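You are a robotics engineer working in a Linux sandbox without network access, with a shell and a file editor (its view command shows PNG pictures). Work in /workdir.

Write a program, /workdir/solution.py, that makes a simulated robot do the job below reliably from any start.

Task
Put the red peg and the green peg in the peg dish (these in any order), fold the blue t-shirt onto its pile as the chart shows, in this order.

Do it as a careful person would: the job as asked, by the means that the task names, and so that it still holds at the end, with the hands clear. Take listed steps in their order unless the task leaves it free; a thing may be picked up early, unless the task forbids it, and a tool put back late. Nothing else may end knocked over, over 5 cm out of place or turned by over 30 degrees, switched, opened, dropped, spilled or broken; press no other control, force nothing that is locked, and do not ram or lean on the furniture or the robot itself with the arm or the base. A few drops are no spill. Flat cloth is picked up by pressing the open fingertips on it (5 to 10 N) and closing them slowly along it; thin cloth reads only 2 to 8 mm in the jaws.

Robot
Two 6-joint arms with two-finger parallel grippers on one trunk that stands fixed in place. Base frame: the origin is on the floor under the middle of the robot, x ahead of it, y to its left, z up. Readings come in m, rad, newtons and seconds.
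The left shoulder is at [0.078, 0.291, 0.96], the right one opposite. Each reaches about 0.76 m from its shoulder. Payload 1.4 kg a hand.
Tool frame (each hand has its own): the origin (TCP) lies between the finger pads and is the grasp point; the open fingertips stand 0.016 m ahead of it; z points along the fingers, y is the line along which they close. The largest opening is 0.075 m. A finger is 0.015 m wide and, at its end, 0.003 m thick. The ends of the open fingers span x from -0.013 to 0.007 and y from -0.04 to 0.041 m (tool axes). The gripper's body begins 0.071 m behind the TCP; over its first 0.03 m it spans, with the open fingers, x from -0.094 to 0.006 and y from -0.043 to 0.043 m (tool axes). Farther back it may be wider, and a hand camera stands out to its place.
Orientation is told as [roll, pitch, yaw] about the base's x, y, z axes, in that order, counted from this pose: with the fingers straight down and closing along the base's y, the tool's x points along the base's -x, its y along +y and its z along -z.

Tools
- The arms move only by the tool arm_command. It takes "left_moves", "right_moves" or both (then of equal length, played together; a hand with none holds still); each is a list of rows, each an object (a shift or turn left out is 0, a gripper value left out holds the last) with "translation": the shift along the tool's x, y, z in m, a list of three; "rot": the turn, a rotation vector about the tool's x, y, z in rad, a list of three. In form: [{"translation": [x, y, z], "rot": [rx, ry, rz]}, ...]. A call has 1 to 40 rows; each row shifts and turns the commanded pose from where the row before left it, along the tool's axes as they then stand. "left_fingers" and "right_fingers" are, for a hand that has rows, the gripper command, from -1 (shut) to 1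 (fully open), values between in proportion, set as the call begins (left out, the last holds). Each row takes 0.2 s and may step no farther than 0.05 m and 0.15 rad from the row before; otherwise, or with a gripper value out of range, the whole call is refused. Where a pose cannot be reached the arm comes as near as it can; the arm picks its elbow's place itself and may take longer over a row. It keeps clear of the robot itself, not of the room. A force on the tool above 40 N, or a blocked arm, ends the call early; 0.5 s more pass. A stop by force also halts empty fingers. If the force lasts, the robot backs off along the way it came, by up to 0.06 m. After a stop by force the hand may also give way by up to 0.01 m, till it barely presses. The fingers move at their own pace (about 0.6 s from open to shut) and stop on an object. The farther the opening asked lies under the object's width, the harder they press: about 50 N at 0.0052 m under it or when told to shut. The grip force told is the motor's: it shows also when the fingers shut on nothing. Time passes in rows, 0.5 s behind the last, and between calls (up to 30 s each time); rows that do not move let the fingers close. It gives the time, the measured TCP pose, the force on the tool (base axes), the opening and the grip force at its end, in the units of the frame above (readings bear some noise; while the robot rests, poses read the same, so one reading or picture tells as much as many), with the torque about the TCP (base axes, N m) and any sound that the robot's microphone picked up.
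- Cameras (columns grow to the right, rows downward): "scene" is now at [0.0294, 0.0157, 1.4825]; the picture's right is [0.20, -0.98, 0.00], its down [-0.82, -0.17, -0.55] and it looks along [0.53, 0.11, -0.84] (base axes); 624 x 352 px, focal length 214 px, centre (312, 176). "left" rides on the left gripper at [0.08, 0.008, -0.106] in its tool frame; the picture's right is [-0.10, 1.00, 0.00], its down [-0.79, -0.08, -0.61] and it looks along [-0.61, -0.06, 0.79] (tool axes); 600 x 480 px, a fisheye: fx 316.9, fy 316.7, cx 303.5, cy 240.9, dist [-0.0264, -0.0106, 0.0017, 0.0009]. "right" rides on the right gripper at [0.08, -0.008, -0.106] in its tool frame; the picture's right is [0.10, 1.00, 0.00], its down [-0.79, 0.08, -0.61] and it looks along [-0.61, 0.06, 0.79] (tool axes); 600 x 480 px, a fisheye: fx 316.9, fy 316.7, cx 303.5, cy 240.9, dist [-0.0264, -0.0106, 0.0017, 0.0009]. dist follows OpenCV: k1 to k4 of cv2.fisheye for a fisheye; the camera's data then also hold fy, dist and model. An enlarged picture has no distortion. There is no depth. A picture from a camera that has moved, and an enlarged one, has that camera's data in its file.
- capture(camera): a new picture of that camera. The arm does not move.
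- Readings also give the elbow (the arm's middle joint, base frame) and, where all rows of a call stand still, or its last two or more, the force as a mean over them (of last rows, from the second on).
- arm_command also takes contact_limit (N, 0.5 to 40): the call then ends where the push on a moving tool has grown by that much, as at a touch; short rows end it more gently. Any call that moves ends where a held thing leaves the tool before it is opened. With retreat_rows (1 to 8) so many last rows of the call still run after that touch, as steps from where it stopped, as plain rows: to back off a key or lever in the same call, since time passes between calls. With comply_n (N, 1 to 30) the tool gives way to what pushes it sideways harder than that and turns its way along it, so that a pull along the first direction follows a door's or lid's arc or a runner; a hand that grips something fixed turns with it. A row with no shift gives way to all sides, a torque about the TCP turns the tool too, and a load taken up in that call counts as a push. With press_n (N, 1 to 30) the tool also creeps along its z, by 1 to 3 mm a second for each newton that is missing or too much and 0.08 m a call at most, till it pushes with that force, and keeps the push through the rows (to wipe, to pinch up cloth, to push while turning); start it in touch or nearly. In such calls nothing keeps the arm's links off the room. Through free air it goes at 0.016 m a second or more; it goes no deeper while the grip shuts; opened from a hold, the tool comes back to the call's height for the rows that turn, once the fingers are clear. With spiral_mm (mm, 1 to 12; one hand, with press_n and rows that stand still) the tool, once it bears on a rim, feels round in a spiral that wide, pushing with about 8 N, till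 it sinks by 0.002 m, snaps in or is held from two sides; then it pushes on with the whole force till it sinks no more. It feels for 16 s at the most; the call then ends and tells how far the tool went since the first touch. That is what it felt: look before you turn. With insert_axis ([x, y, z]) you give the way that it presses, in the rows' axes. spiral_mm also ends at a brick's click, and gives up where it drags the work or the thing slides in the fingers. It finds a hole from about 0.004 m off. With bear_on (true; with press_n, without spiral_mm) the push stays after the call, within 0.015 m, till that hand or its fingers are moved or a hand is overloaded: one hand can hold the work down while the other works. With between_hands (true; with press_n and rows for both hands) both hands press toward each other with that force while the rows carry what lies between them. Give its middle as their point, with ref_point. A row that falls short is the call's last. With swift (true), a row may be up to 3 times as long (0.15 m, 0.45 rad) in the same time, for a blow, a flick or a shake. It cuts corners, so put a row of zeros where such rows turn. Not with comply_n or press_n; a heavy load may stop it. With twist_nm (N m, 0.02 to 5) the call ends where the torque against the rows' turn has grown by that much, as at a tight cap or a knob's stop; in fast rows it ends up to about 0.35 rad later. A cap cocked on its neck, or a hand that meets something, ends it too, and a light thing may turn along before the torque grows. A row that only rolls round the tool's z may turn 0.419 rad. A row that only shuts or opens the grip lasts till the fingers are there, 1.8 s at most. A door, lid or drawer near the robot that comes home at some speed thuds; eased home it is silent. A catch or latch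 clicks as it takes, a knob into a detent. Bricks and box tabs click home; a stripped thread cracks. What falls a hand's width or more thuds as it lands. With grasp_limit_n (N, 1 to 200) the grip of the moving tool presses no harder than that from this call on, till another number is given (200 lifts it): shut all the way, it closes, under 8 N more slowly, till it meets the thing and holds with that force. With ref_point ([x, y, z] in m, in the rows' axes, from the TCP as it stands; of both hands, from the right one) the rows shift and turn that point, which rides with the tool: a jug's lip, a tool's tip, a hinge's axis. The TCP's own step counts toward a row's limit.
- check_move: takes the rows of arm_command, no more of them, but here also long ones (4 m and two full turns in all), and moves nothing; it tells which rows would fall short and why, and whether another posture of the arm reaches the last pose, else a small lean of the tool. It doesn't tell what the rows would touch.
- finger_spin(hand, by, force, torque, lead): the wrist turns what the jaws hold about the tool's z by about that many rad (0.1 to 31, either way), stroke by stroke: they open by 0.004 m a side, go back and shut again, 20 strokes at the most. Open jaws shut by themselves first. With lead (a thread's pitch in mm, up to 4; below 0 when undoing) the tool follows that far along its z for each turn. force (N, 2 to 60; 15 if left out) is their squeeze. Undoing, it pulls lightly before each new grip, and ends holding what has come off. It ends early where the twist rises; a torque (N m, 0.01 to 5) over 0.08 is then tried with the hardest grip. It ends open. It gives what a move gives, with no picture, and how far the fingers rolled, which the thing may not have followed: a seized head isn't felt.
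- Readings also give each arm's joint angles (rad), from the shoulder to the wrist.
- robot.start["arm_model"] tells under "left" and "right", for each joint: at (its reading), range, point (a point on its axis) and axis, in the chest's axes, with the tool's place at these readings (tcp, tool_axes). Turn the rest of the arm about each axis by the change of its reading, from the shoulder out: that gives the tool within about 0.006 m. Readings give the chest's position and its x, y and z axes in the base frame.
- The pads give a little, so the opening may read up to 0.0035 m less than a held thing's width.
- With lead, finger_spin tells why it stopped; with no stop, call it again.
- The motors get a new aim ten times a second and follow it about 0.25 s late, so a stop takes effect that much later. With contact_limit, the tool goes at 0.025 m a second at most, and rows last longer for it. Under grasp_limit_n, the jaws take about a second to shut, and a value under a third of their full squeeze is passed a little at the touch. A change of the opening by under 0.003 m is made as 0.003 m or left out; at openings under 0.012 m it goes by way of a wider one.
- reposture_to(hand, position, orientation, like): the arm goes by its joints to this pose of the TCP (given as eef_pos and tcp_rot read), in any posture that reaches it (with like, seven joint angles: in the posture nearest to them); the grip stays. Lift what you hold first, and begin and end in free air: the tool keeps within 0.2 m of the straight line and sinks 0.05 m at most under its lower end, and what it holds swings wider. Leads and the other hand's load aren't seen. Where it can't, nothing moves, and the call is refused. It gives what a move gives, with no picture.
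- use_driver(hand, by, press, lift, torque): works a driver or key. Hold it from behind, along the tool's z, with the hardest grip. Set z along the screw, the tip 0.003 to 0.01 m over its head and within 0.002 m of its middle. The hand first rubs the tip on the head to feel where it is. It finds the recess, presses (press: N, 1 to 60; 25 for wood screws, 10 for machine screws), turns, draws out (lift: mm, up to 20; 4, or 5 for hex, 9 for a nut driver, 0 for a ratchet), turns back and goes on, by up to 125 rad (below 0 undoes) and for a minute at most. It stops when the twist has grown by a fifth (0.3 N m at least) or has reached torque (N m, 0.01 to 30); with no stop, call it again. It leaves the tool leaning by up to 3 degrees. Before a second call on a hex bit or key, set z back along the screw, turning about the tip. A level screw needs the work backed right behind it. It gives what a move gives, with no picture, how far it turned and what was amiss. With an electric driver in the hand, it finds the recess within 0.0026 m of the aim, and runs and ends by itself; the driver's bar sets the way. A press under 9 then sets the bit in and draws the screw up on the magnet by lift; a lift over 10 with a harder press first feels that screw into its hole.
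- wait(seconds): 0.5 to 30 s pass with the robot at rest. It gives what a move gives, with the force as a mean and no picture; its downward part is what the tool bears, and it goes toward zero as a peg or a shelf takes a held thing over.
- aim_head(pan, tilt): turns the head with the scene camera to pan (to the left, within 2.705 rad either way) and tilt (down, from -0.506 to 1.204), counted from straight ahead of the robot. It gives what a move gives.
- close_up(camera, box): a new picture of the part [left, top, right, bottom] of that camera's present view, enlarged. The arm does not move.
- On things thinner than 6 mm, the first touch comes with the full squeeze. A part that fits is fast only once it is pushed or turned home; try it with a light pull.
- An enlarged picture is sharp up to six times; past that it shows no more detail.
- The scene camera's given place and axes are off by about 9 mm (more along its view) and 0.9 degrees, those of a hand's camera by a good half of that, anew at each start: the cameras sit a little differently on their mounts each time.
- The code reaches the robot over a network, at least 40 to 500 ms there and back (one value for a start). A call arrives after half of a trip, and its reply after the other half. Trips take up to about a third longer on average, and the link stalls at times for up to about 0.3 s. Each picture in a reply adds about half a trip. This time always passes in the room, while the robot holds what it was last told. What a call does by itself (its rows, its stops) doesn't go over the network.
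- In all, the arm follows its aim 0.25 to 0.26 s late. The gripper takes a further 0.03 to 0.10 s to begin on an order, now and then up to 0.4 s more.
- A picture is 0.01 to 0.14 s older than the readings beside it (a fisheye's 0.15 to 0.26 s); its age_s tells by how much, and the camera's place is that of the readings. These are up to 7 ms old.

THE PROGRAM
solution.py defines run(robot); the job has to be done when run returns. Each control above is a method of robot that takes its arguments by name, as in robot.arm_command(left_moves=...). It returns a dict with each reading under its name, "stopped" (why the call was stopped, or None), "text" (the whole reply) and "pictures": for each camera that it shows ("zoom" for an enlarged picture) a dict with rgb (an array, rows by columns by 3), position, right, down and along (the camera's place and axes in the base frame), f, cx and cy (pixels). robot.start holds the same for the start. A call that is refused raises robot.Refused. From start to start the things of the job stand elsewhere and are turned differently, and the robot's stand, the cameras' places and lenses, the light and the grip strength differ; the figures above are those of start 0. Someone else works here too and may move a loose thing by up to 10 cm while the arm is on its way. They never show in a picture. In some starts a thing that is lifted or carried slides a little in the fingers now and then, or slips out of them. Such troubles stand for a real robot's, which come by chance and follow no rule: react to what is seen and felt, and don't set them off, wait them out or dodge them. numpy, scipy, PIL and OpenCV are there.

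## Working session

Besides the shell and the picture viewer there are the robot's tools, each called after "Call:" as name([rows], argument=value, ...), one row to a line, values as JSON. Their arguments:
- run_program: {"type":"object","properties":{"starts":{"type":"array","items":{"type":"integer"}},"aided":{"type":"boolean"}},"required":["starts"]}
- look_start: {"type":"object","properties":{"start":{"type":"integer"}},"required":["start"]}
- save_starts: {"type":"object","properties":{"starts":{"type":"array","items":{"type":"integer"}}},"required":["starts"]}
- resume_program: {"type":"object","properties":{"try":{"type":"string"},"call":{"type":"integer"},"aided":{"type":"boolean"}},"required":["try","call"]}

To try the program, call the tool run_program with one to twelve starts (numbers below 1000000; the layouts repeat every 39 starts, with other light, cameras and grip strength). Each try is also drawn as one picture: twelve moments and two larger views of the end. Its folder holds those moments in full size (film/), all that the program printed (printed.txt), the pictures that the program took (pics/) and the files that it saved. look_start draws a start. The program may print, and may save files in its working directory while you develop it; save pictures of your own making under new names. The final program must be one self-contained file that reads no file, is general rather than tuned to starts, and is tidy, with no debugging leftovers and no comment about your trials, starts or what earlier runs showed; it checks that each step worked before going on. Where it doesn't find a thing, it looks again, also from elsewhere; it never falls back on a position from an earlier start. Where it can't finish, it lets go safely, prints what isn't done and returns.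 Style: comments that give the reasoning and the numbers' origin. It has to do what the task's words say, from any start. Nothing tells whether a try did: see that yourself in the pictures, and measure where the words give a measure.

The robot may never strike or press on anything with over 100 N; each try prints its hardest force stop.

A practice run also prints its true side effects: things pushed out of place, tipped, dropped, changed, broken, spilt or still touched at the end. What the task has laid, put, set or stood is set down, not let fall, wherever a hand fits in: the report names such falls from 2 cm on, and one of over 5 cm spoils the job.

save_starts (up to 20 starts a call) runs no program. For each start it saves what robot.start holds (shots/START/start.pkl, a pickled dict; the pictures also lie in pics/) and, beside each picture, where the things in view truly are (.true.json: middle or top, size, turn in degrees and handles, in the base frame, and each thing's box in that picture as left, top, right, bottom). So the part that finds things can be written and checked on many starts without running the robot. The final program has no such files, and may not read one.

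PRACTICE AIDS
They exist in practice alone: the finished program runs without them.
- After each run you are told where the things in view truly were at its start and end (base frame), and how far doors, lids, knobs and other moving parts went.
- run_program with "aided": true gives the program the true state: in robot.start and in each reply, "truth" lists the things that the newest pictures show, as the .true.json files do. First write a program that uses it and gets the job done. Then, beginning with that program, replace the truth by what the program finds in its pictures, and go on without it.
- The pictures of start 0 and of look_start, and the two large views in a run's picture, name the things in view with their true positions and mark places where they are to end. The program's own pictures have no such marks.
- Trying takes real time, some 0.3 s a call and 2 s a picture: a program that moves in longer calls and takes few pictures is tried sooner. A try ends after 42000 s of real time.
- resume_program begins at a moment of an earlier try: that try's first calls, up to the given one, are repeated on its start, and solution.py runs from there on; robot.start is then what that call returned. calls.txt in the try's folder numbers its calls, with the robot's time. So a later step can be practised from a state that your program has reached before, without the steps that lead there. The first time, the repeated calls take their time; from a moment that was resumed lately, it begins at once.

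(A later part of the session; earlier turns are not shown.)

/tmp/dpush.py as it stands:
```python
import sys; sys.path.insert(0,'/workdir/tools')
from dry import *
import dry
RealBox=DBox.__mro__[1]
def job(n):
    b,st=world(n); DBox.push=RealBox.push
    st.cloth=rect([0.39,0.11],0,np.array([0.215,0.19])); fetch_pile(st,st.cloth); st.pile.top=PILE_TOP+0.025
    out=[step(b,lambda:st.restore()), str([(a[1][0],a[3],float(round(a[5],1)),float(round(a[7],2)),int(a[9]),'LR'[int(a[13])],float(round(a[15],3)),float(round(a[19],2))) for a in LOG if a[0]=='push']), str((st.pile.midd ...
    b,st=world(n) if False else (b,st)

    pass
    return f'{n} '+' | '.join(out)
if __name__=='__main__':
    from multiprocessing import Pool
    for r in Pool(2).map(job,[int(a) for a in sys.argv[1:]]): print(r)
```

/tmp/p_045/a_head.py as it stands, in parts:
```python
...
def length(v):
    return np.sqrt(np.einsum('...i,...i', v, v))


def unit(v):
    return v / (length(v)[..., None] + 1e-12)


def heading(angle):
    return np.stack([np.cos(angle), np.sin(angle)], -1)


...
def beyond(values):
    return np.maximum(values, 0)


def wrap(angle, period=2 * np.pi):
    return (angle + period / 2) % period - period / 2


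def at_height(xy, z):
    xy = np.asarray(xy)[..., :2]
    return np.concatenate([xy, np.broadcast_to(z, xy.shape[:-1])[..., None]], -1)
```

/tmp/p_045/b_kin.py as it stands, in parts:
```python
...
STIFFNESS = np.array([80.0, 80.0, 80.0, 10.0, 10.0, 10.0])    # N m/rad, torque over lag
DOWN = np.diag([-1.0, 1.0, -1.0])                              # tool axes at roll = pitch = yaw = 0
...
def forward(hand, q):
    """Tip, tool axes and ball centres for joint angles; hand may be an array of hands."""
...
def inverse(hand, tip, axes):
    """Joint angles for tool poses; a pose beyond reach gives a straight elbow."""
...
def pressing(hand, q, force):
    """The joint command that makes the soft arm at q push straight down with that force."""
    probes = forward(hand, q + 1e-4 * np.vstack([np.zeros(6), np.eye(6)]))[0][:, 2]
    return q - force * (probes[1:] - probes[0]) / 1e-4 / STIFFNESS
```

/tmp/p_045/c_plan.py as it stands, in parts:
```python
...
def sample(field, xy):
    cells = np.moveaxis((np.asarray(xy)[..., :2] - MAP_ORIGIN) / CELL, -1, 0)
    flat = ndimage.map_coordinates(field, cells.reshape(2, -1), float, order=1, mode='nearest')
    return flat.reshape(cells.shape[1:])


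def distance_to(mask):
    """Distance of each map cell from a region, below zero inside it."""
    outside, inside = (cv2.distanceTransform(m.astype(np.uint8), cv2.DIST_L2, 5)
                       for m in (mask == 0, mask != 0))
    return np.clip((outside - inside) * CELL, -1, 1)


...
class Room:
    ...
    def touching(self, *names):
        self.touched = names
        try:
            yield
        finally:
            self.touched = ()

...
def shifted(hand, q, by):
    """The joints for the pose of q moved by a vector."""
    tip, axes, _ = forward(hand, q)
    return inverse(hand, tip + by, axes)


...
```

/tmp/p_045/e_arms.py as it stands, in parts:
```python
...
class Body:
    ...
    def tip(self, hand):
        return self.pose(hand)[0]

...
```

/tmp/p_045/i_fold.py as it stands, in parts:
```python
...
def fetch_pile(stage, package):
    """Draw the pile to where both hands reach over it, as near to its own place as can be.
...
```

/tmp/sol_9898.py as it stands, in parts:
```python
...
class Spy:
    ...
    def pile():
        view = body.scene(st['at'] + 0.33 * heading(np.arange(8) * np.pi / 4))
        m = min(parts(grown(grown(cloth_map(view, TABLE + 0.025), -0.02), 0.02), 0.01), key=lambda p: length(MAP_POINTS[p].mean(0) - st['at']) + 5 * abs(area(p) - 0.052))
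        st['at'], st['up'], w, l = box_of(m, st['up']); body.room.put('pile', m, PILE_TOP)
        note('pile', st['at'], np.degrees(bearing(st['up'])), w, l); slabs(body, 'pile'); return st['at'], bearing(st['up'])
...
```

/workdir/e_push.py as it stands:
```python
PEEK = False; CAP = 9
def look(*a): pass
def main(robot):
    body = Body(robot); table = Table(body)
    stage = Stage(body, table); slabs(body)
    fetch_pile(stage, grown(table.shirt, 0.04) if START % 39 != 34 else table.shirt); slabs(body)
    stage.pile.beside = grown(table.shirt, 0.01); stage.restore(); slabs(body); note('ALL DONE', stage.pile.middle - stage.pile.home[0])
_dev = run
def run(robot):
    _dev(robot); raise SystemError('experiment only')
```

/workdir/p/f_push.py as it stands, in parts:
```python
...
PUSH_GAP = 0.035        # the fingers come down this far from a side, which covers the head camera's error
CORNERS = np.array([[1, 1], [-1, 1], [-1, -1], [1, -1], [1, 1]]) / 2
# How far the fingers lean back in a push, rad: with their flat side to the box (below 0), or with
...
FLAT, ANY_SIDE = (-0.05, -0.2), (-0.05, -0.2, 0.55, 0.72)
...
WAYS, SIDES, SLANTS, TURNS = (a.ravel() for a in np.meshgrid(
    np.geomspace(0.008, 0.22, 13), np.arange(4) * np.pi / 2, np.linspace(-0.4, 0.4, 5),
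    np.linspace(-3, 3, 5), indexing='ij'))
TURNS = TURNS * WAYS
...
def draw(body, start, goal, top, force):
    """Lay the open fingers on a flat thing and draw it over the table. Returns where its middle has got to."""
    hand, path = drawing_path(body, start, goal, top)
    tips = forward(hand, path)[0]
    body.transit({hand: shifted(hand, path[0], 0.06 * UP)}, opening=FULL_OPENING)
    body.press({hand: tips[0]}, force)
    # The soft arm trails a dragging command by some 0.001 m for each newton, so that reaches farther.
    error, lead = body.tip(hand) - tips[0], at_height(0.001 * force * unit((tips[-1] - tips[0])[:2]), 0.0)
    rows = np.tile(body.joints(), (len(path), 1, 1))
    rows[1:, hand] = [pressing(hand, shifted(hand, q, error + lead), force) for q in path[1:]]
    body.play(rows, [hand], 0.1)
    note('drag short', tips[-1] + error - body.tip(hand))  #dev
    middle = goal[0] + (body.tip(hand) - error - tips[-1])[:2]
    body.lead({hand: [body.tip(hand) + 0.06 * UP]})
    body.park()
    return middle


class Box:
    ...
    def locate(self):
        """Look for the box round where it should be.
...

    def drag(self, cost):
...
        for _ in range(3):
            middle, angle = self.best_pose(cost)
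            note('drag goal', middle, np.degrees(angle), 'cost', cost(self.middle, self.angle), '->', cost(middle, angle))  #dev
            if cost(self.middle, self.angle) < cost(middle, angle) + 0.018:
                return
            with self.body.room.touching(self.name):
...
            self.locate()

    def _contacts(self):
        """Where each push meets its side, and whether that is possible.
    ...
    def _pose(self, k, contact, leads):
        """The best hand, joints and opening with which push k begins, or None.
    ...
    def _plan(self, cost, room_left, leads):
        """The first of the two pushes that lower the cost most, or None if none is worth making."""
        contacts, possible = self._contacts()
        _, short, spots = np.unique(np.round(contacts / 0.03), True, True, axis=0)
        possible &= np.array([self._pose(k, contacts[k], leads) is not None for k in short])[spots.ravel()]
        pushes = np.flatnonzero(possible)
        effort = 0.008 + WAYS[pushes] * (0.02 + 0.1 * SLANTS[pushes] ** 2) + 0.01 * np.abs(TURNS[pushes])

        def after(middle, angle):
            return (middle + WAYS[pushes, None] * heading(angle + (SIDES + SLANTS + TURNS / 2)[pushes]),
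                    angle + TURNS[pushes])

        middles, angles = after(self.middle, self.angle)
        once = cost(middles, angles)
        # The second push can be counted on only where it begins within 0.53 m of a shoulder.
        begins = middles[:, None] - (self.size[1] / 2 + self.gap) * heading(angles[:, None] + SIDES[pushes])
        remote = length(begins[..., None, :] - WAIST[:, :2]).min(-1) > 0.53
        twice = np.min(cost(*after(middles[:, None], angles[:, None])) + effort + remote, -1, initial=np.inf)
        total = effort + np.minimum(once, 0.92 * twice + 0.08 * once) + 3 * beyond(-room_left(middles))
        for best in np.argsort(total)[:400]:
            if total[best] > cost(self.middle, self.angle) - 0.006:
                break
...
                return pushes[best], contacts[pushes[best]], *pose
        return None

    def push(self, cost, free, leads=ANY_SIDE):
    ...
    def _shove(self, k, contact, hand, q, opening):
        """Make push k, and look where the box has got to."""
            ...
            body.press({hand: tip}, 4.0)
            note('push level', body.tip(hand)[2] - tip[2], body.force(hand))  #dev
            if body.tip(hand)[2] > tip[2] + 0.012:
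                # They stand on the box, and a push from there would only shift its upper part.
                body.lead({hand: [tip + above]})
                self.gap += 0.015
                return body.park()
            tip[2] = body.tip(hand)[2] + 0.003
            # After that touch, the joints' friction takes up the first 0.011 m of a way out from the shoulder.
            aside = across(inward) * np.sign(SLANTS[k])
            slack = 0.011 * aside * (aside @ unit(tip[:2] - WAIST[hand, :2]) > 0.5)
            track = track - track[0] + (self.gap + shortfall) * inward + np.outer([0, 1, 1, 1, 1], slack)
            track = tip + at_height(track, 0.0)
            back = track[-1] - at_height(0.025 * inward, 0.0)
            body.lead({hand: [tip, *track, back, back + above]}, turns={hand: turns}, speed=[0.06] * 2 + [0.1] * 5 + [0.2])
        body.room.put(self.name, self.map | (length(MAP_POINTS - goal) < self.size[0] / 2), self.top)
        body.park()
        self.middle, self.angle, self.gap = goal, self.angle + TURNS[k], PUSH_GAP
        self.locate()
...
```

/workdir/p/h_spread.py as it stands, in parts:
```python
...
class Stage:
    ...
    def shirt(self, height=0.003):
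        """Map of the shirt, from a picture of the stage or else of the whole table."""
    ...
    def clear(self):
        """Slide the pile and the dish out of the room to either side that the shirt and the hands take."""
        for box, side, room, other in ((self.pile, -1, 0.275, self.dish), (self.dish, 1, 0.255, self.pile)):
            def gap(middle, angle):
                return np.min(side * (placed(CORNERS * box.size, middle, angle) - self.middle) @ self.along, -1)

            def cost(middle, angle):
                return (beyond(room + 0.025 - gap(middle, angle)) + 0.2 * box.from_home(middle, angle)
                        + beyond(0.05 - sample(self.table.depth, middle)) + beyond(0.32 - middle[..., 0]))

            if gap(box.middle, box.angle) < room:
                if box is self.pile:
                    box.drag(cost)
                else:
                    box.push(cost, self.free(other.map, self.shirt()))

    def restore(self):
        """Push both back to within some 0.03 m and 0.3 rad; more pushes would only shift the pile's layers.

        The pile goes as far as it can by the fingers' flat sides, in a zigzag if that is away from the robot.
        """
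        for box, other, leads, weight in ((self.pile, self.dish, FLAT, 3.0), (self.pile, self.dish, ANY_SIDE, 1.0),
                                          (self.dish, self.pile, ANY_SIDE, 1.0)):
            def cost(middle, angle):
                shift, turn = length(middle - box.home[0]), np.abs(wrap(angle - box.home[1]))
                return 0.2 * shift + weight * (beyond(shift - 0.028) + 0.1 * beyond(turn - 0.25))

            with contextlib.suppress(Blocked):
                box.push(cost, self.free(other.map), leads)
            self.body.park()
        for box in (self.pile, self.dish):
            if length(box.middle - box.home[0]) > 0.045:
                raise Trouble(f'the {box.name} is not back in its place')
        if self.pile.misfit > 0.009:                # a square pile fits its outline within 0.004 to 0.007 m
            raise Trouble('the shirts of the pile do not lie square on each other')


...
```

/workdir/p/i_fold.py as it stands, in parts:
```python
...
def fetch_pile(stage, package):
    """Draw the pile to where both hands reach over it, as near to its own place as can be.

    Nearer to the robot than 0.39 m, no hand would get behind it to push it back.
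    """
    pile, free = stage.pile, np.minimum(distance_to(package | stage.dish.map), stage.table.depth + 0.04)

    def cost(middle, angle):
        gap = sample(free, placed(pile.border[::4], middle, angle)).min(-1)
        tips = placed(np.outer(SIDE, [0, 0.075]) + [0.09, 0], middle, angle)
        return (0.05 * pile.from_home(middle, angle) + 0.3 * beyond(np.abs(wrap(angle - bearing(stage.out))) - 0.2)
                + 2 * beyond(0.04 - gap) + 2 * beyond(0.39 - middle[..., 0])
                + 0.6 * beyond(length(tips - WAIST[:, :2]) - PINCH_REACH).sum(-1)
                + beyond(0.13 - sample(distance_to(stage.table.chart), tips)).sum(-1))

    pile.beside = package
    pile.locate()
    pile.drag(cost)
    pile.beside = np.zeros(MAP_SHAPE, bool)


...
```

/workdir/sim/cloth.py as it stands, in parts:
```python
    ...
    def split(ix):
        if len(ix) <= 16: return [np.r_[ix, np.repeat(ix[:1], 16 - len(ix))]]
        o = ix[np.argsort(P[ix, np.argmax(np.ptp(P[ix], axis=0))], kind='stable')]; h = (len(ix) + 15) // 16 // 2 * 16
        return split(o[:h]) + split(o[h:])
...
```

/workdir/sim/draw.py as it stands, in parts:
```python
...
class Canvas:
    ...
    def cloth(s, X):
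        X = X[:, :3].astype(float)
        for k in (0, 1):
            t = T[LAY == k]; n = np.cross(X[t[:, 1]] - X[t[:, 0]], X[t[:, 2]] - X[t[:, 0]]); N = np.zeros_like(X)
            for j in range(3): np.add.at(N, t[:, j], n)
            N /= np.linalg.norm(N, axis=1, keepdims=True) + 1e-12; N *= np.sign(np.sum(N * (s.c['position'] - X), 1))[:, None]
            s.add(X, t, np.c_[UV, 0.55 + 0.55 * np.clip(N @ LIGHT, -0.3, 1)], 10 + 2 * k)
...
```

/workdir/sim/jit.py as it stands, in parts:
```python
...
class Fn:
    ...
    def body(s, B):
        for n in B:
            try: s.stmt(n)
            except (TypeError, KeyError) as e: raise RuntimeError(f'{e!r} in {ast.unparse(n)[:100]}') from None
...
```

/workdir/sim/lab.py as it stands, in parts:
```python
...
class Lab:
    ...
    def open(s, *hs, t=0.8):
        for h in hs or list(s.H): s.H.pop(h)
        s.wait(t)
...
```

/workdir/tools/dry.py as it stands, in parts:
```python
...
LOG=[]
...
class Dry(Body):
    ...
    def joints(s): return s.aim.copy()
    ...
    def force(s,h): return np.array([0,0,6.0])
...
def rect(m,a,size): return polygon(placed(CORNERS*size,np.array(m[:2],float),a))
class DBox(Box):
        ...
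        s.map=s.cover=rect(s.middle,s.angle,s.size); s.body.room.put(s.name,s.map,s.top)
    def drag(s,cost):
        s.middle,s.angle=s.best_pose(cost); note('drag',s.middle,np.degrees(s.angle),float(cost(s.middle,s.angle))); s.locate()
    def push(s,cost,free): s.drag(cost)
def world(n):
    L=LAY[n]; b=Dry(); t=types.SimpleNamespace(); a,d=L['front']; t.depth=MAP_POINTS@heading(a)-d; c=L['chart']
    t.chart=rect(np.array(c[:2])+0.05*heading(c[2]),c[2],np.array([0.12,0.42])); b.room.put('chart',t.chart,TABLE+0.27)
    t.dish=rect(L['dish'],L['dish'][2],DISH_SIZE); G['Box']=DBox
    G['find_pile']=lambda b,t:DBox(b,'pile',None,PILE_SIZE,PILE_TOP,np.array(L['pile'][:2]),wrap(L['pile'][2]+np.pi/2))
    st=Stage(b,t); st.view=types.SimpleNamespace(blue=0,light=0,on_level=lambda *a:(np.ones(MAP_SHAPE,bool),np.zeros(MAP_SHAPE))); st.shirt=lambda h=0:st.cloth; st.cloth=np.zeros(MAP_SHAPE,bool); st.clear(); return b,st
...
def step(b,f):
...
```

View /workdir/view/a.png

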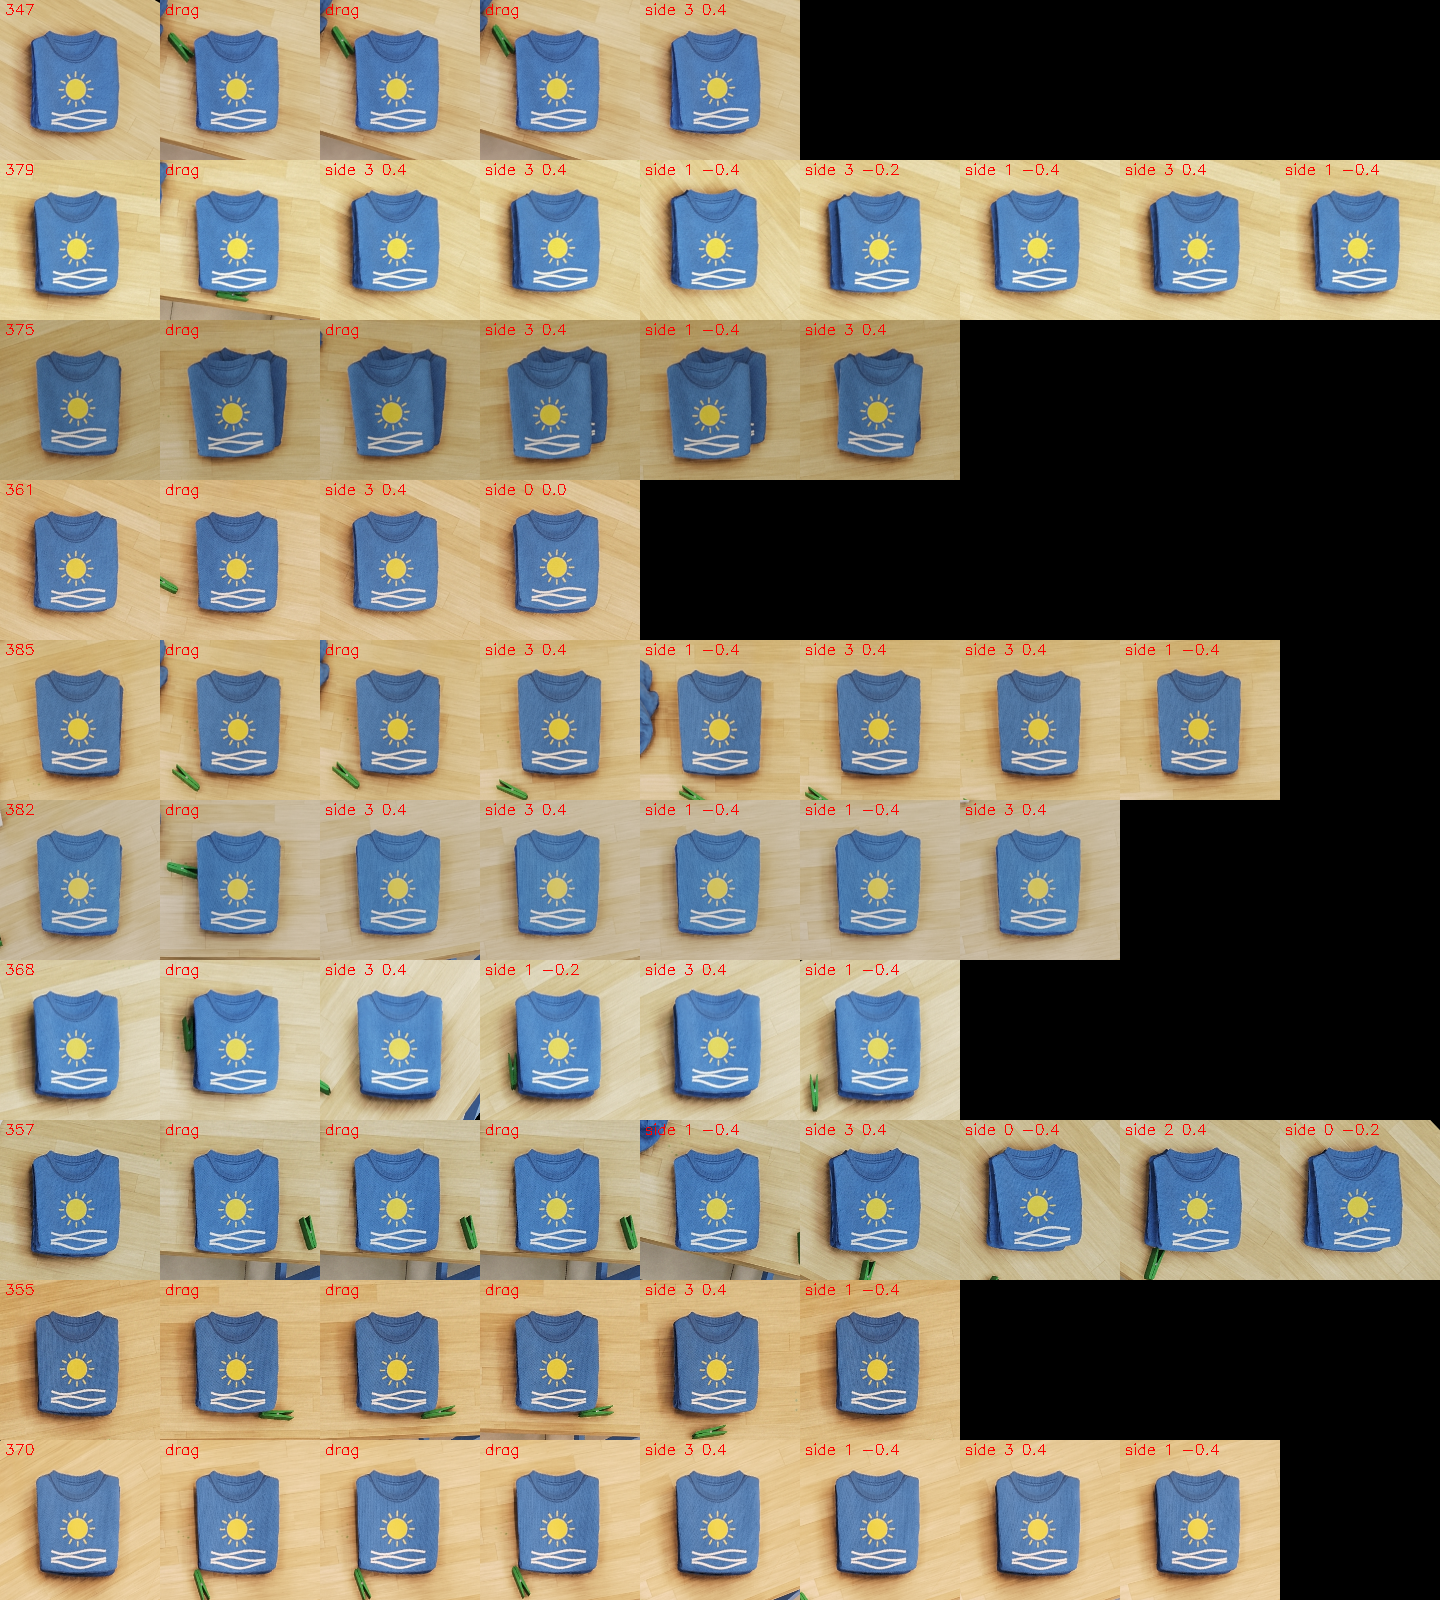

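```bash
cd /workdir; python - <<'E'
import glob,re,numpy as np
for f in sorted(glob.glob('keep/04[456]*/log.txt')):
    L=open(f).read().split('\n')
    for k,l in enumerate(L):
        if '# drag short' in l:
            g=[i for i in range(k) if '# drag goal' in L[i] or '# package' in L[i]][-1]
            if 'package' in L[g]: continue
            F=[re.search(r'p=(\[.*?\]) F=(\[.*?\])',x).groups() for x in L[g:k] if ' F=' in x][-2:]
            nxt=[x for x in L[k:] if '# pile [' in x][0]
            print(f[5:-8].replace('_start',' '),L[g][15:48].split('cost')[0],'|',F[0][0],F[0][1].split(',')[-1],'->',F[1][0],F[1][1],'|',nxt[10:].replace('misfit ',''))
E
grep -n -A14 '^def pressing' p/*.py
```

```text
044 16822 [ 0.431 -0.388] 0.3496  | [ 0.431 -0.186  0.79 ]  10.5] -> [ 0.432 -0.371  0.792] [-1.0, 6.9, 13.7] | [ 0.433 -0.366] -0.3666 0.0049
044 16822 [ 0.393 -0.166] 5.363  | [ 0.433 -0.365  0.79 ]  11.1] -> [ 0.4   -0.179  0.793] [0.2, -8.2, 14.5] | [ 0.405 -0.191] 5.363 0.0053
044 175514 [ 0.348 -0.415] -11.3973  | [ 0.349 -0.256  0.789]  15.9] -> [ 0.341 -0.394  0.793] [-1.3, 8.3, 15.8] | [ 0.338 -0.386] -10.6811 0.0044
044 175514 [ 0.39  -0.166] 6.5076  | [ 0.354 -0.377  0.79 ]  12.9] -> [ 0.394 -0.178  0.794] [-3.8, -7.2, 15.1] | [ 0.377 -0.21 ] 5.7914 0.0089
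044 175514 [ 0.397 -0.18 ] 11.521  | [ 0.387 -0.202  0.789]  11.6] -> [ 0.394 -0.195  0.793] [-1.2, -8.0, 13.2] | [ 0.38  -0.209] 2.9266 0.009
044 175514 [ 0.39  -0.179] 8.6562  | [ 0.391 -0.201  0.79 ]  10.9] -> [ 0.396 -0.181  0.792] [-3.5, -6.0, 12.9] | [ 0.382 -0.192] 7.94 0.0089
044 270005 [ 0.411 -0.398] 12.2173  | [ 0.409 -0.228  0.79 ]  11.6] -> [ 0.414 -0.381  0.794] [-1.6, 8.0, 15.2] | [ 0.416 -0.374] 10.7849 0.0045
044 308036 [ 0.364 -0.415] -12.4056  | [ 0.366 -0.234  0.79 ]  10.1] -> [ 0.359 -0.396  0.793] [-1.6, 8.4, 13.6] | [ 0.356 -0.382] -13.1218 0.0059
044 308036 [ 0.366 -0.402] -7.3922  | [ 0.357 -0.381  0.791]  11.7] -> [ 0.355 -0.387  0.792] [-5.2, 7.9, 14.6] | [ 0.357 -0.384] -13.1218 0.0057
044 308036 [ 0.367 -0.404] -7.3922  | [ 0.36  -0.382  0.79 ]  11.4] -> [ 0.358 -0.388  0.792] [-2.1, 6.7, 14.1] | [ 0.358 -0.383] -13.1218 0.0056
044 308036 [ 0.398 -0.173] 9.7965  | [ 0.358 -0.393  0.791]  9.8] -> [ 0.394 -0.194  0.792] [-2.7, -8.5, 14.0] | [ 0.396 -0.206] 9.0803 0.0061
044 41261 [ 0.391 -0.17 ] 6.9277  | [ 0.432 -0.417  0.791]  10.9] -> [ 0.401 -0.195  0.793] [-1.7, -8.2, 13.9] | [ 0.403 -0.185] 6.2115 0.0052
044 511282 [ 0.516 -0.43 ] -23.2696  | [ 0.516 -0.231  0.789]  10.5] -> [ 0.513 -0.411  0.793] [-2.9, 8.1, 12.5] | [ 0.509 -0.4  ] -23.2696 0.0088
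044 637069 [ 0.406 -0.153] 6.4936  | [ 0.534 -0.376  0.79 ]  11.7] -> [ 0.415 -0.136  0.791] [6.3, -3.9, 11.8] | [ 0.42  -0.152] 6.4936 0.0044
044 649520 [ 0.35  -0.414] -11.7509  | [ 0.35  -0.245  0.789]  13.2] -> [ 0.344 -0.393  0.793] [0.2, 7.9, 14.2] | [ 0.343 -0.384] -13.1833 0.0042
044 649520 [ 0.353 -0.404] -7.4537  | [ 0.344 -0.385  0.789]  13.6] -> [ 0.342 -0.39   0.791] [-2.5, 8.4, 15.7] | [ 0.344 -0.386] -13.1833 0.0042
044 649520 [ 0.354 -0.406] -7.4537  | [ 0.347 -0.385  0.79 ]  10.3] -> [ 0.345 -0.39   0.791] [-3.4, 6.7, 14.9] | [ 0.343 -0.385] -13.1833 0.0041
044 649520 [ 0.393 -0.175] 9.735  | [ 0.352 -0.391  0.79 ]  9.9] -> [ 0.395 -0.195  0.792] [-0.6, -5.8, 13.7] | [ 0.385 -0.207] 7.5864 0.0048
044 649520 [ 0.395 -0.167] 7.5864  | [ 0.394 -0.212  0.79 ]  11.3] -> [ 0.397 -0.183  0.791] [-3.3, -7.4, 13.1] | [ 0.388 -0.183] 8.3026 0.0049
044 75517 [ 0.452 -0.387] 0.6183  | [ 0.452 -0.197  0.79 ]  12.8] -> [ 0.454 -0.371  0.792] [-1.1, 7.7, 14.5] | [ 0.454 -0.366] -2.2465 0.0049
044 75517 [ 0.454 -0.396] -2.2465  | [ 0.454 -0.365  0.79 ]  11.2] -> [ 0.454 -0.387  0.791] [-2.3, 5.9, 13.9] | [ 0.455 -0.384] -4.3951 0.0054
044 75517 [ 0.405 -0.154] 7.7803  | [ 0.43  -0.375  0.789]  12.0] -> [ 0.389 -0.159  0.793] [0.3, -7.9, 15.7] | [ 0.417 -0.175] 7.0641 0.004
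044 813325 [ 0.461 -0.437] -30.1518  | [ 0.461 -0.389  0.79 ]  13.7] -> [ 0.459 -0.422  0.792] [-2.0, 7.2, 14.1] | [ 0.458 -0.417] -30.868 0.006
044 813325 [ 0.398 -0.117] -7.2335  | [ 0.46  -0.434  0.79 ]  15.5] -> [ 0.422 -0.14   0.792] [1.1, -5.7, 14.7] | [ 0.428 -0.133] -7.9497 0.0065
044 813325 [ 0.398 -0.173] 9.239  | [ 0.43 -0.15  0.79]  11.3] -> [ 0.413 -0.175  0.792] [3.7, 6.0, 12.9] | [ 0.416 -0.158] -4.3687 0.0066
044 813325 [ 0.396 -0.168] 7.0904  | [ 0.418 -0.174  0.79 ]  15.4] -> [ 0.408 -0.176  0.791] [5.1, 4.6, 10.7] | [ 0.411 -0.161] -6.5173 0.0066
044 912780 [ 0.546 -0.418] -18.3202  | [ 0.529 -0.227  0.788]  12.0] -> [ 0.514 -0.392  0.787] [-4.5, 8.7, 13.8] | [ 0.528 -0.38 ] -11.1582 0.0043
044 912780 [ 0.548 -0.42 ] -16.8878  | [ 0.525 -0.38   0.788]  11.6] -> [ 0.562 -0.404  0.805] [-7.4, 6.1, 18.1] | [ 0.534 -0.39 ] -11.8744 0.0046
044 912780 [ 0.414 -0.14 ] 5.3143  | [ 0.538 -0.382  0.789]  11.0] -> [ 0.436 -0.137  0.794] [6.3, -4.9, 13.1] | [ 0.433 -0.161] 6.0305 0.0042
045 313 [ 0.448 -0.098] 7.0092  | [ 0.516 -0.238  0.789]  11.3] -> [ 0.463 -0.1    0.791] [0.0, -5.2, 12.8] | [ 0.462 -0.105] 2.712 0.0046
045 314 [ 0.395 -0.195] 8.7391  | [ 0.456 -0.343  0.79 ]  13.4] -> [ 0.416 -0.203  0.793] [3.9, -6.0, 14.3] | [ 0.418 -0.204] 8.0229 0.004
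045 321 [ 0.392 -0.172] -3.5027  | [ 0.452 -0.302  0.788]  15.1] -> [ 0.415 -0.173  0.79 ] [3.3, -4.1, 13.1] | [ 0.409 -0.185] -5.6513 0.0044
045 321 [ 0.389 -0.185] 11.5375  | [ 0.408 -0.186  0.789]  12.8] -> [ 0.394 -0.182  0.79 ] [4.6, 1.2, 13.0] | [ 0.408 -0.185] -5.6513 0.0044
045 321 [ 0.388 -0.185] 11.5375  | [ 0.409 -0.186  0.79 ]  10.6] -> [ 0.395 -0.184  0.79 ] [2.9, 2.7, 11.2] | [ 0.407 -0.184] -5.6513 0.0044
045 322 [ 0.429 -0.141] 11.0622  | [ 0.548 -0.241  0.788]  12.5] -> [ 0.438 -0.144  0.796] [6.5, -2.9, 13.2] | [ 0.453 -0.155] 16.7918 0.0043
045 322 [ 0.433 -0.135] 11.0622  | [ 0.453 -0.153  0.788]  10.5] -> [ 0.445 -0.145  0.791] [6.4, -4.0, 13.9] | [ 0.451 -0.154] 16.7918 0.0043
045 322 [ 0.441 -0.124] 11.0622  | [ 0.449 -0.151  0.787]  14.2] -> [ 0.443 -0.143  0.791] [2.6, -7.5, 15.4] | [ 0.451 -0.151] 17.508 0.0043
045 336 [ 0.413 -0.118] -2.2944  | [ 0.539 -0.223  0.789]  11.7] -> [ 0.437 -0.113  0.793] [6.2, -3.0, 13.6] | [ 0.443 -0.125] -0.862 0.0046
045 340 [ 0.394 -0.22 ] 8.7426  | [ 0.558 -0.379  0.791]  11.1] -> [ 0.34  -0.223  0.794] [5.5, -1.9, 8.9] | [ 0.404 -0.225] 10.175 0.0042
045 343 [ 0.4   -0.145] 0.9054  | [ 0.492 -0.237  0.789]  13.8] -> [ 0.433 -0.144  0.791] [5.4, -3.2, 12.4] | [ 0.438 -0.142] 1.6216 0.005
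045 346 [ 0.484 -0.047] 8.7217  | [ 0.51  -0.083  0.791]  12.7] -> [ 0.444 -0.049  0.792] [7.9, -0.4, 9.5] | [ 0.507 -0.05 ] 10.1541 0.0044
045 346 [ 0.477 -0.04 ] 4.4245  | [ 0.477 -0.056  0.79 ]  12.9] -> [ 0.466 -0.052  0.793] [6.2, -2.5, 13.6] | [ 0.502 -0.05 ] 12.3027 0.0044
045 346 [ 0.452 -0.03 ] -10.6156  | [ 0.471 -0.056  0.791]  12.2] -> [ 0.437 -0.037  0.793] [1.2, -6.2, 13.7] | [ 0.485 -0.036] 10.8703 0.0043
045 347 [ 0.396 -0.216] 6.5543  | [ 0.551 -0.355  0.79 ]  12.4] -> [ 0.394 -0.217  0.783] [5.2, -1.8, 6.5] | [ 0.404 -0.23 ] 9.4191 0.0091
046 347 [ 0.396 -0.216] 7.4111  | [ 0.552 -0.356  0.788]  15.2] -> [ 0.416 -0.214  0.791] [5.6, -4.5, 12.9] | [ 0.423 -0.226] 14.5731 0.0043
046 347 [ 0.393 -0.216] 8.8435  | [ 0.423 -0.224  0.789]  14.4] -> [ 0.414 -0.22   0.791] [5.9, -6.7, 16.6] | [ 0.414 -0.224] 16.7217 0.0044
046 347 [ 0.394 -0.224] 10.9921  | [ 0.415 -0.222  0.789]  13.4] -> [ 0.408 -0.221  0.79 ] [6.0, -1.6, 15.3] | [ 0.411 -0.224] 16.7217 0.0043
046 352 [ 0.432 -0.117] 7.3074  | [ 0.492 -0.196  0.789]  15.8] -> [ 0.457 -0.119  0.791] [6.2, -5.8, 15.8] | [ 0.461 -0.127] 5.1588 0.0053
046 355 [ 0.397 -0.334] 11.4893  | [ 0.525 -0.363  0.789]  17.4] -> [ 0.429 -0.334  0.791] [6.6, -2.3, 9.0] | [ 0.429 -0.334] -0.6861 0.0046
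046 355 [ 0.399 -0.334] 10.7731  | [ 0.43  -0.333  0.79 ]  15.0] -> [ 0.418 -0.332  0.79 ] [5.9, 2.2, 14.2] | [ 0.422 -0.333] -2.8347 0.0046
046 355 [ 0.392 -0.323] 8.6245  | [ 0.423 -0.331  0.79 ]  14.1] -> [ 0.414 -0.324  0.791] [4.2, -2.9, 13.9] | [ 0.413 -0.33 ] 1.4625 0.0047
046 357 [ 0.407 -0.287] 12.2527  | [ 0.576 -0.409  0.788]  16.7] -> [ 0.342 -0.296  0.789] [4.7, -2.6, 9.2] | [ 0.393 -0.295] 4.3745 0.0042
046 357 [ 0.413 -0.285] 10.1041  | [ 0.391 -0.294  0.789]  17.6] -> [ 0.397 -0.29   0.79 ] [-5.9, -4.9, 16.5] | [ 0.392 -0.293] 4.3745 0.0041
046 357 [ 0.402 -0.283] 10.1041  | [ 0.395 -0.29   0.789]  15.3] -> [ 0.401 -0.286  0.79 ] [-4.7, -7.0, 17.1] | [ 0.392 -0.293] 4.3745 0.0041
046 360 [ 0.396 -0.159] -4.1739  | [ 0.455 -0.303  0.787]  14.3] -> [ 0.425 -0.164  0.79 ] [4.6, -5.9, 16.4] | [ 0.418 -0.171] -5.6063 0.0043
046 360 [ 0.398 -0.181] 11.5824  | [ 0.416 -0.172  0.788]  12.8] -> [ 0.402 -0.173  0.79 ] [0.6, 3.8, 16.5] | [ 0.413 -0.175] -7.7549 0.0043
046 360 [ 0.393 -0.175] 9.4338  | [ 0.412 -0.174  0.788]  13.9] -> [ 0.399 -0.171  0.789] [3.8, 2.7, 16.4] | [ 0.411 -0.175] -7.7549 0.0042
046 361 [ 0.421 -0.136] 7.0743  | [ 0.545 -0.246  0.787]  14.5] -> [ 0.439 -0.142  0.796] [3.8, -5.3, 18.0] | [ 0.454 -0.159] 12.0877 0.0057
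046 368 [ 0.395 -0.386] 8.0716  | [ 0.507 -0.508  0.787]  19.1] -> [ 0.356 -0.385  0.795] [5.9, -3.4, 12.0] | [ 0.416 -0.381] 4.4906 0.0045
046 370 [ 0.394 -0.29 ] -7.0467  | [ 0.467 -0.419  0.789]  17.3] -> [ 0.437 -0.294  0.791] [4.8, -5.4, 11.9] | [ 0.424 -0.296] -7.7629 0.0044
046 370 [ 0.394 -0.316] 9.4259  | [ 0.425 -0.293  0.789]  16.6] -> [ 0.41  -0.296  0.791] [1.0, 7.7, 17.0] | [ 0.418 -0.299] -9.9115 0.0045
046 370 [ 0.388 -0.309] 7.2773  | [ 0.418 -0.299  0.79 ]  15.1] -> [ 0.405 -0.302  0.789] [3.6, 3.3, 15.1] | [ 0.411 -0.3  ] -9.9115 0.0044
046 375 [ 0.428 -0.119] 4.2993  | [ 0.536 -0.227  0.786]  15.2] -> [ 0.462 -0.114  0.792] [6.9, -3.9, 16.5] | [ 0.471 -0.136] -1.4303 0.0085
046 375 [ 0.431 -0.136] 10.0289  | [ 0.47  -0.134  0.786]  15.3] -> [ 0.452 -0.129  0.79 ] [7.2, 2.2, 14.8] | [ 0.456 -0.136] 5.7317 0.0083
046 379 [ 0.395 -0.205] 3.2791  | [ 0.569 -0.365  0.789]  16.5] -> [ 0.346 -0.199  0.793] [6.3, -3.4, 11.7] | [ 0.41  -0.208] 8.2925 0.0051
046 382 [ 0.406 -0.13 ] 1.2498  | [ 0.516 -0.262  0.788]  18.0] -> [ 0.444 -0.126  0.79 ] [6.1, -3.2, 15.4] | [ 0.44  -0.134] 1.2498 0.0046
046 385 [ 0.48  -0.055] 8.5965  | [ 0.513 -0.068  0.789]  18.0] -> [ 0.435 -0.055  0.791] [7.6, 0.9, 9.5] | [ 0.507 -0.058] 9.3127 0.0047
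046 385 [ 0.477 -0.038] 3.5831  | [ 0.474 -0.062  0.79 ]  15.8] -> [ 0.463 -0.058  0.794] [7.2, -4.4, 18.0] | [ 0.503 -0.057] 10.0289 0.0047
p/b_kin.py:97:def pressing(hand, q, force):
p/b_kin.py-98-    """The joint command that makes the soft arm at q push straight down with that force."""
p/b_kin.py-99-    probes = forward(hand, q + 1e-4 * np.vstack([np.zeros(6), np.eye(6)]))[0][:, 2]
p/b_kin.py-100-    return q - force * (probes[1:] - probes[0]) / 1e-4 / STIFFNESS
p/b_kin.py-101-
p/b_kin.py-102-
```

```bash
cd /workdir; grep -n 'pressing(' p/*.py; python - <<'E'
import sys; sys.path.insert(0,'/tmp'); from sub import sub
sub('p/b_kin.py','''def pressing(hand, q, force):
    """The joint command that makes the soft arm at q push straight down with that force."""
    probes = forward(hand, q + 1e-4 * np.vstack([np.zeros(6), np.eye(6)]))[0][:, 2]
    return q - force * (probes[1:] - probes[0]) / 1e-4 / STIFFNESS
''','''def pressing(hand, q, force, pull=(0.0, 0.0)):
    """The joint command that makes the soft arm at q push down with that force, and pull along the table."""
    probes = forward(hand, q + 1e-4 * np.vstack([np.zeros(6), np.eye(6)]))[0]
    return q + (probes[1:] - probes[0]) / 1e-4 @ at_height(pull, -force) / STIFFNESS
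''')
f='p/f_push.py'
sub(f,'''    # The soft arm trails a dragging command by some 0.001 m for each newton, so that reaches farther.
    error, lead = body.tip(hand) - tips[0], at_height(0.001 * force * unit((tips[-1] - tips[0])[:2]), 0.0)
    rows = np.tile(body.joints(), (len(path), 1, 1))
    rows[1:, hand] = [pressing(hand, shifted(hand, q, error + lead), force) for q in path[1:]]
''','''    # Cloth slides over the table at half the force that bears on it; a way of under 0.03 m gets less of a pull.
    error, way = body.tip(hand) - tips[0], (tips[-1] - tips[0])[:2]
    pull, rows = 0.5 * force * way / max(length(way), 0.03), np.tile(body.joints(), (len(path), 1, 1))
    rows[1:, hand] = [pressing(hand, shifted(hand, q, error), force, pull) for q in path[1:]]
''')
sub(f,'''        """Draw the box to the pose of the least cost. At 17 N the folded shirts hold better on each other than on the table."""
''','''        """Draw the box to the pose of the least cost.

        Folded shirts hold only a little better on each other than on the table, so the push
        has to be large against their weight, of which the table bears more.
        """
''')
sub(f,'''            with self.body.room.touching(self.name):
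                self.middle, self.angle = draw(self.body, (self.middle, self.angle), (middle, angle), self.top, 17.0), angle
            self.locate()
''','''            way = middle - self.middle
            with self.body.room.touching(self.name):
                self.middle, self.angle = draw(self.body, (self.middle, self.angle), (middle, angle), self.top, 21.0), angle
            self.locate()
            self._square_up(-unit(way))

    def _square_up(self, back):
        """If the upper shirt has run ahead of the lower one in a drag, push it back by its sides."""
        short = np.flatnonzero((WAYS == WAYS[np.argmin(np.abs(WAYS - 0.02))]) & (SLANTS == 0) & (TURNS == 0))
        for k in sorted(short, key=lambda k: -heading(self.angle + SIDES[k]) @ back)[:2]:
            inward, contact = heading(self.angle + SIDES[k]), self._contacts()[0][k]
            free = sample(distance_to(self.beside), self.middle + contact - self.gap * inward) > 0.03
            with self.body.room.touching(self.name):
                pose = self.misfit > SQUARE and inward @ back > 0.35 and free and self._pose(k, contact, ANY_SIDE)
            if pose:
                self._shove(k, contact, *pose)
''')
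sub(f,'''CORNERS = np.array''','''SQUARE = 0.0075         # a square pile fits its outline within 0.004 to 0.007 m
CORNERS = np.array''')
sub(f,'''        for best in np.argsort(total)[:400]:
            if total[best] > cost(self.middle, self.angle) - 0.006:
                break
            if pose := self._pose(pushes[best], contacts[pushes[best]], leads):
                return pushes[best], contacts[pushes[best]], *pose
        return None
''','''        least, plan = cost(self.middle, self.angle) - 0.006, None
        for reckoned, k in sorted(zip(total, pushes))[:400]:
            if reckoned < least and (pose := self._pose(k, contacts[k], leads)):
                reckoned += 0.2 * WAYS[k] * (pose[2] < 0.05)        # fingers that are close together steer badly
                if reckoned < least:
                    least, plan = reckoned, (k, contacts[k], *pose)
        return plan
''')
sub(f,'''the first 0.011 m of a way''','''the first 0.015 m of a way''')
sub(f,'slack = 0.011 * aside','slack = 0.015 * aside')
f='p/h_spread.py'
sub(f,'''                return 0.2 * shift + weight * (beyond(shift - 0.028) + 0.1 * beyond(turn - 0.25))
''','''                return 0.2 * shift + weight * (beyond(shift - 0.028) + 0.1 * beyond(turn - 0.25) + 0.3 * beyond(turn - 0.4))
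''')
sub(f,'''            if length(box.middle - box.home[0]) > 0.045:''','''            if length(box.middle - box.home[0]) > 0.045 or abs(wrap(box.angle - box.home[1])) > 0.5:''')
sub(f,'''        if self.pile.misfit > 0.009:                # a square pile fits its outline within 0.004 to 0.007 m
''','''        if self.pile.misfit > SQUARE + 0.0015:      # the soft shirt on top adds a little
''')
sub(f,'''                if box is self.pile:
                    box.drag(cost)
''','''                if box is self.pile:
                    box.drag(cost, self.shirt())
''')
f='p/f_push.py'
sub(f,'def drag(self, cost):','def drag(self, cost, cloth):')
sub(f,'"""Draw the box to the pose of the least cost.\n','"""Draw the box to the pose of the least cost, keeping the fingers off the map cloth.\n')
sub(f,'self._square_up(-unit(way))','self._square_up(-unit(way), distance_to(cloth))')
sub(f,'def _square_up(self, back):','def _square_up(self, back, free):')
sub(f,'free = sample(distance_to(self.beside), self.middle + contact - self.gap * inward) > 0.03','fits = inward @ back > 0.35 and sample(free, self.middle + contact - self.gap * inward) > 0.03')
sub(f,'self.misfit > SQUARE and inward @ back > 0.35 and free and','self.misfit > SQUARE and fits and')
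sub('p/i_fold.py','pile.drag(cost)','pile.drag(cost, package)')
E
sed -i 's/def drag(s,cost):/def drag(s,cost,cloth=None):/; s/def push(s,cost,free):/def push(s,cost,free,leads=None):/' tools/dry.py
cat > /tmp/t.py <<'E'
import sys; sys.path.insert(0,'/workdir/tools')
from dry import *
RealBox=DBox.__mro__[1]
for n in (24,35,5):
    b,st=world(n); st.cloth=rect([0.39,0.11],0,np.array([0.215,0.19])); m0=st.pile.middle.copy()
    DBox.drag,old=RealBox.drag,DBox.drag; DBox.misfit=0.009
    print(step(b,lambda:fetch_pile(st,st.cloth)),[a for a in LOG if a[0] in('push','drag goal')]); DBox.drag=old; DBox.misfit=0.004
q=inverse(1,np.array([0.5,-0.3,0.782]),DOWN)
for p in ((0,0),(-10,0),(0,10)): print(p,(forward(1,pressing(1,q,21,p))[0]-forward(1,q)[0]).round(3))
print(SLANTS[:25],TURNS[:5])
E
python /tmp/t.py 2>&1 | cut -c1-900; time timeout 100 python /tmp/dpush.py 28 34 6 17 | sed 's/\. //g'
```

```text
p/b_kin.py:97:def pressing(hand, q, force):
p/e_arms.py:144:            pushed = [pressing(hand, path[-1, hand], force) for hand in BOTH]
p/f_push.py:54:    rows[1:, hand] = [pressing(hand, shifted(hand, q, error + lead), force) for q in path[1:]]
. . . . . . . . . . . . . . . . gap  min 371 [] [('drag goal', array([ 0.429, -0.12 ]), np.float64(4.91831180523293), 'cost', np.float64(0.2729930537977562), '->', np.float64(0.010634693182963199)), ('drag goal', array([ 0.432, -0.117]), np.float64(4.91831180523293), 'cost', np.float64(0.09697759968193238), '->', np.float64(0.010648059211282363)), ('push', 'pile', 'side', 1, 'slant', np.float64(0.0), 'way', np.float64(0.01831990260384724), 'turn', np.float64(0.0), 'expect', array([ 0.484, -0.136]), 'hand', np.int64(1), 'opening', np.float64(0.075), 'short', 0.0, 'lead', np.float64(0.19866933079506116)), ('drag goal', array([ 0.424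, -0.146]), np.float64(10.647889756541161), 'cost', np.float64(0.04003559970701065), '->', np.float64(0.01060690640042068))]
. . . . . . . . . . . . . . . . gap  min 379 [] [('drag goal', array([ 0.405, -0.157]), np.float64(8.081688194767075), 'cost', np.float64(0.3107840957764836), '->', np.float64(0.014161594578792295)), ('drag goal', array([ 0.404, -0.155]), np.float64(8.081688194767075), 'cost', np.float64(0.2931282674867234), '->', np.float64(0.014268132827505345)), ('push', 'pile', 'side', 1, 'slant', np.float64(0.0), 'way', np.float64(0.01831990260384724), 'turn', np.float64(0.0), 'expect', array([ 0.473, -0.149]), 'hand', np.int64(1), 'opening', np.float64(0.075), 'short', 0.0, 'lead', np.float64(0.19866933079506133)), ('drag goal', array([ 0.403, -0.159]), np.float64(8.081688194767075), 'cost', np.float64(0.04012963209031187), '->', np.float64(0.014137598620080051))]
. . . . . . . . . . . . . . . . . . . . gap  min 251 [] [('drag goal', array([ 0.393, -0.168]), np.float64(7.540844097383523), 'cost', np.float64(0.17157138757239462), '->', np.float64(0.01045414711402797)), ('drag goal', array([ 0.396, -0.165]), np.float64(7.540844097383523), 'cost', np.float64(0.06086317802925797), '->', np.float64(0.010507186966901847)), ('push', 'pile', 'side', 1, 'slant', np.float64(0.0), 'way', np.float64(0.01831990260384724), 'turn', np.float64(0.0), 'expect', array([ 0.424, -0.196]), 'hand', np.int64(1), 'opening', np.float64(0.075), 'short', 0.0, 'lead', np.float64(0.1986693307950611)), ('drag goal', array([ 0.394, -0.166]), np.float64(7.540844097383523), 'cost', np.float64(0.03178386609519724), '->', np.float64(0.010533181124489132)), ('push', 'pile', 'side', 3, 'slant', np.float64(0.0), 'way', np.float64(0.01831990260384724), 'turn', np.float64(0.0), 'expect',
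(0, 0) [-0.017  0.    -0.06 ]
(-10, 0) [-0.098  0.    -0.047]
(0, 10) [-0.02   0.058 -0.057]
[-0.4 -0.4 -0.4 -0.4 -0.4 -0.2 -0.2 -0.2 -0.2 -0.2  0.   0.   0.   0.   0.   0.2  0.2  0.2  0.2  0.2  0.4  0.4  0.4  0.4  0.4] [-0.024 -0.012  0.     0.012  0.024]
28 gap  min 272 [] | [('p', 3, 0.4, 0.22, 18, 'R', 0.075, 0.2), ('p', 3, 0.4, 0.07, 0, 'R', 0.075, 0.2), ('p', 3, 0.4, 0.03, -5, 'R', 0.075, 0.2)] | [-0.016 -0.024]
34 13 gap  min 139 [] | [('p', 0, 0.2, 0.07, 0, 'L', 0.075, 0.2), ('p', 3, 0.4, 0.03, -2, 'R', 0.05, 0.05), ('p', 1, -0.2, 0.01, -2, 'R', 0.075, 0.2), ('p', 3, 0.4, 0.03, 0, 'R', 0.05, 0.05), ('p', 1, -0.4, 0.04, -3, 'R', 0.075, 0.2)] | [-0.015  0.003]
6 gap  min 268 [] | [('p', 3, 0.4, 0.22, 18, 'R', 0.075, 0.2), ('p', 3, 0.4, 0.1, 0, 'R', 0.075, 0.2)] | [-0.011  0.004]
17 gap  min 277 [] | [('p', 3, 0.4, 0.22, 0, 'R', 0.075, 0.2), ('p', 3, 0.4, 0.17, -14, 'R', 0.075, 0.2), ('d', 2, 0.0, 0.13, 0, 'L', 0.075, 0.2)] | [-0.014 -0.018]
real	0m8.482s
user	0m11.581s
sys	0m0.545s
```

```bash
cd /workdir; python - <<'E'
import sys; sys.path.insert(0,'/tmp'); from sub import sub
f='p/f_push.py'
sub(f,'''    # Cloth slides over the table at half the force that bears on it; a way of under 0.03 m gets less of a pull.
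''','''    # Cloth slides over the table at 0.4 to 0.5 of the force that bears on it. The pull is set a little
    # under that, and lower still for a way of under 0.03 m, so that the soft arm does not overshoot.
''')
sub(f,'0.5 * force * way','0.35 * force * way')
sub(f,'self.top, 21.0)','self.top, 20.0)')
E
sed -i 's/stage = Stage(body, table); slabs(body)/stage = Stage(body, table); slabs(body); stage.dish.push = lambda *a: None; stage.clear()/' e_push.py; ./build.sh e_push.py; python -c "print([n%39 for n in (175514,511282,270005,637069,813325,912780)])"
```

```text
[14, 31, 8, 4, 19, 24]
```

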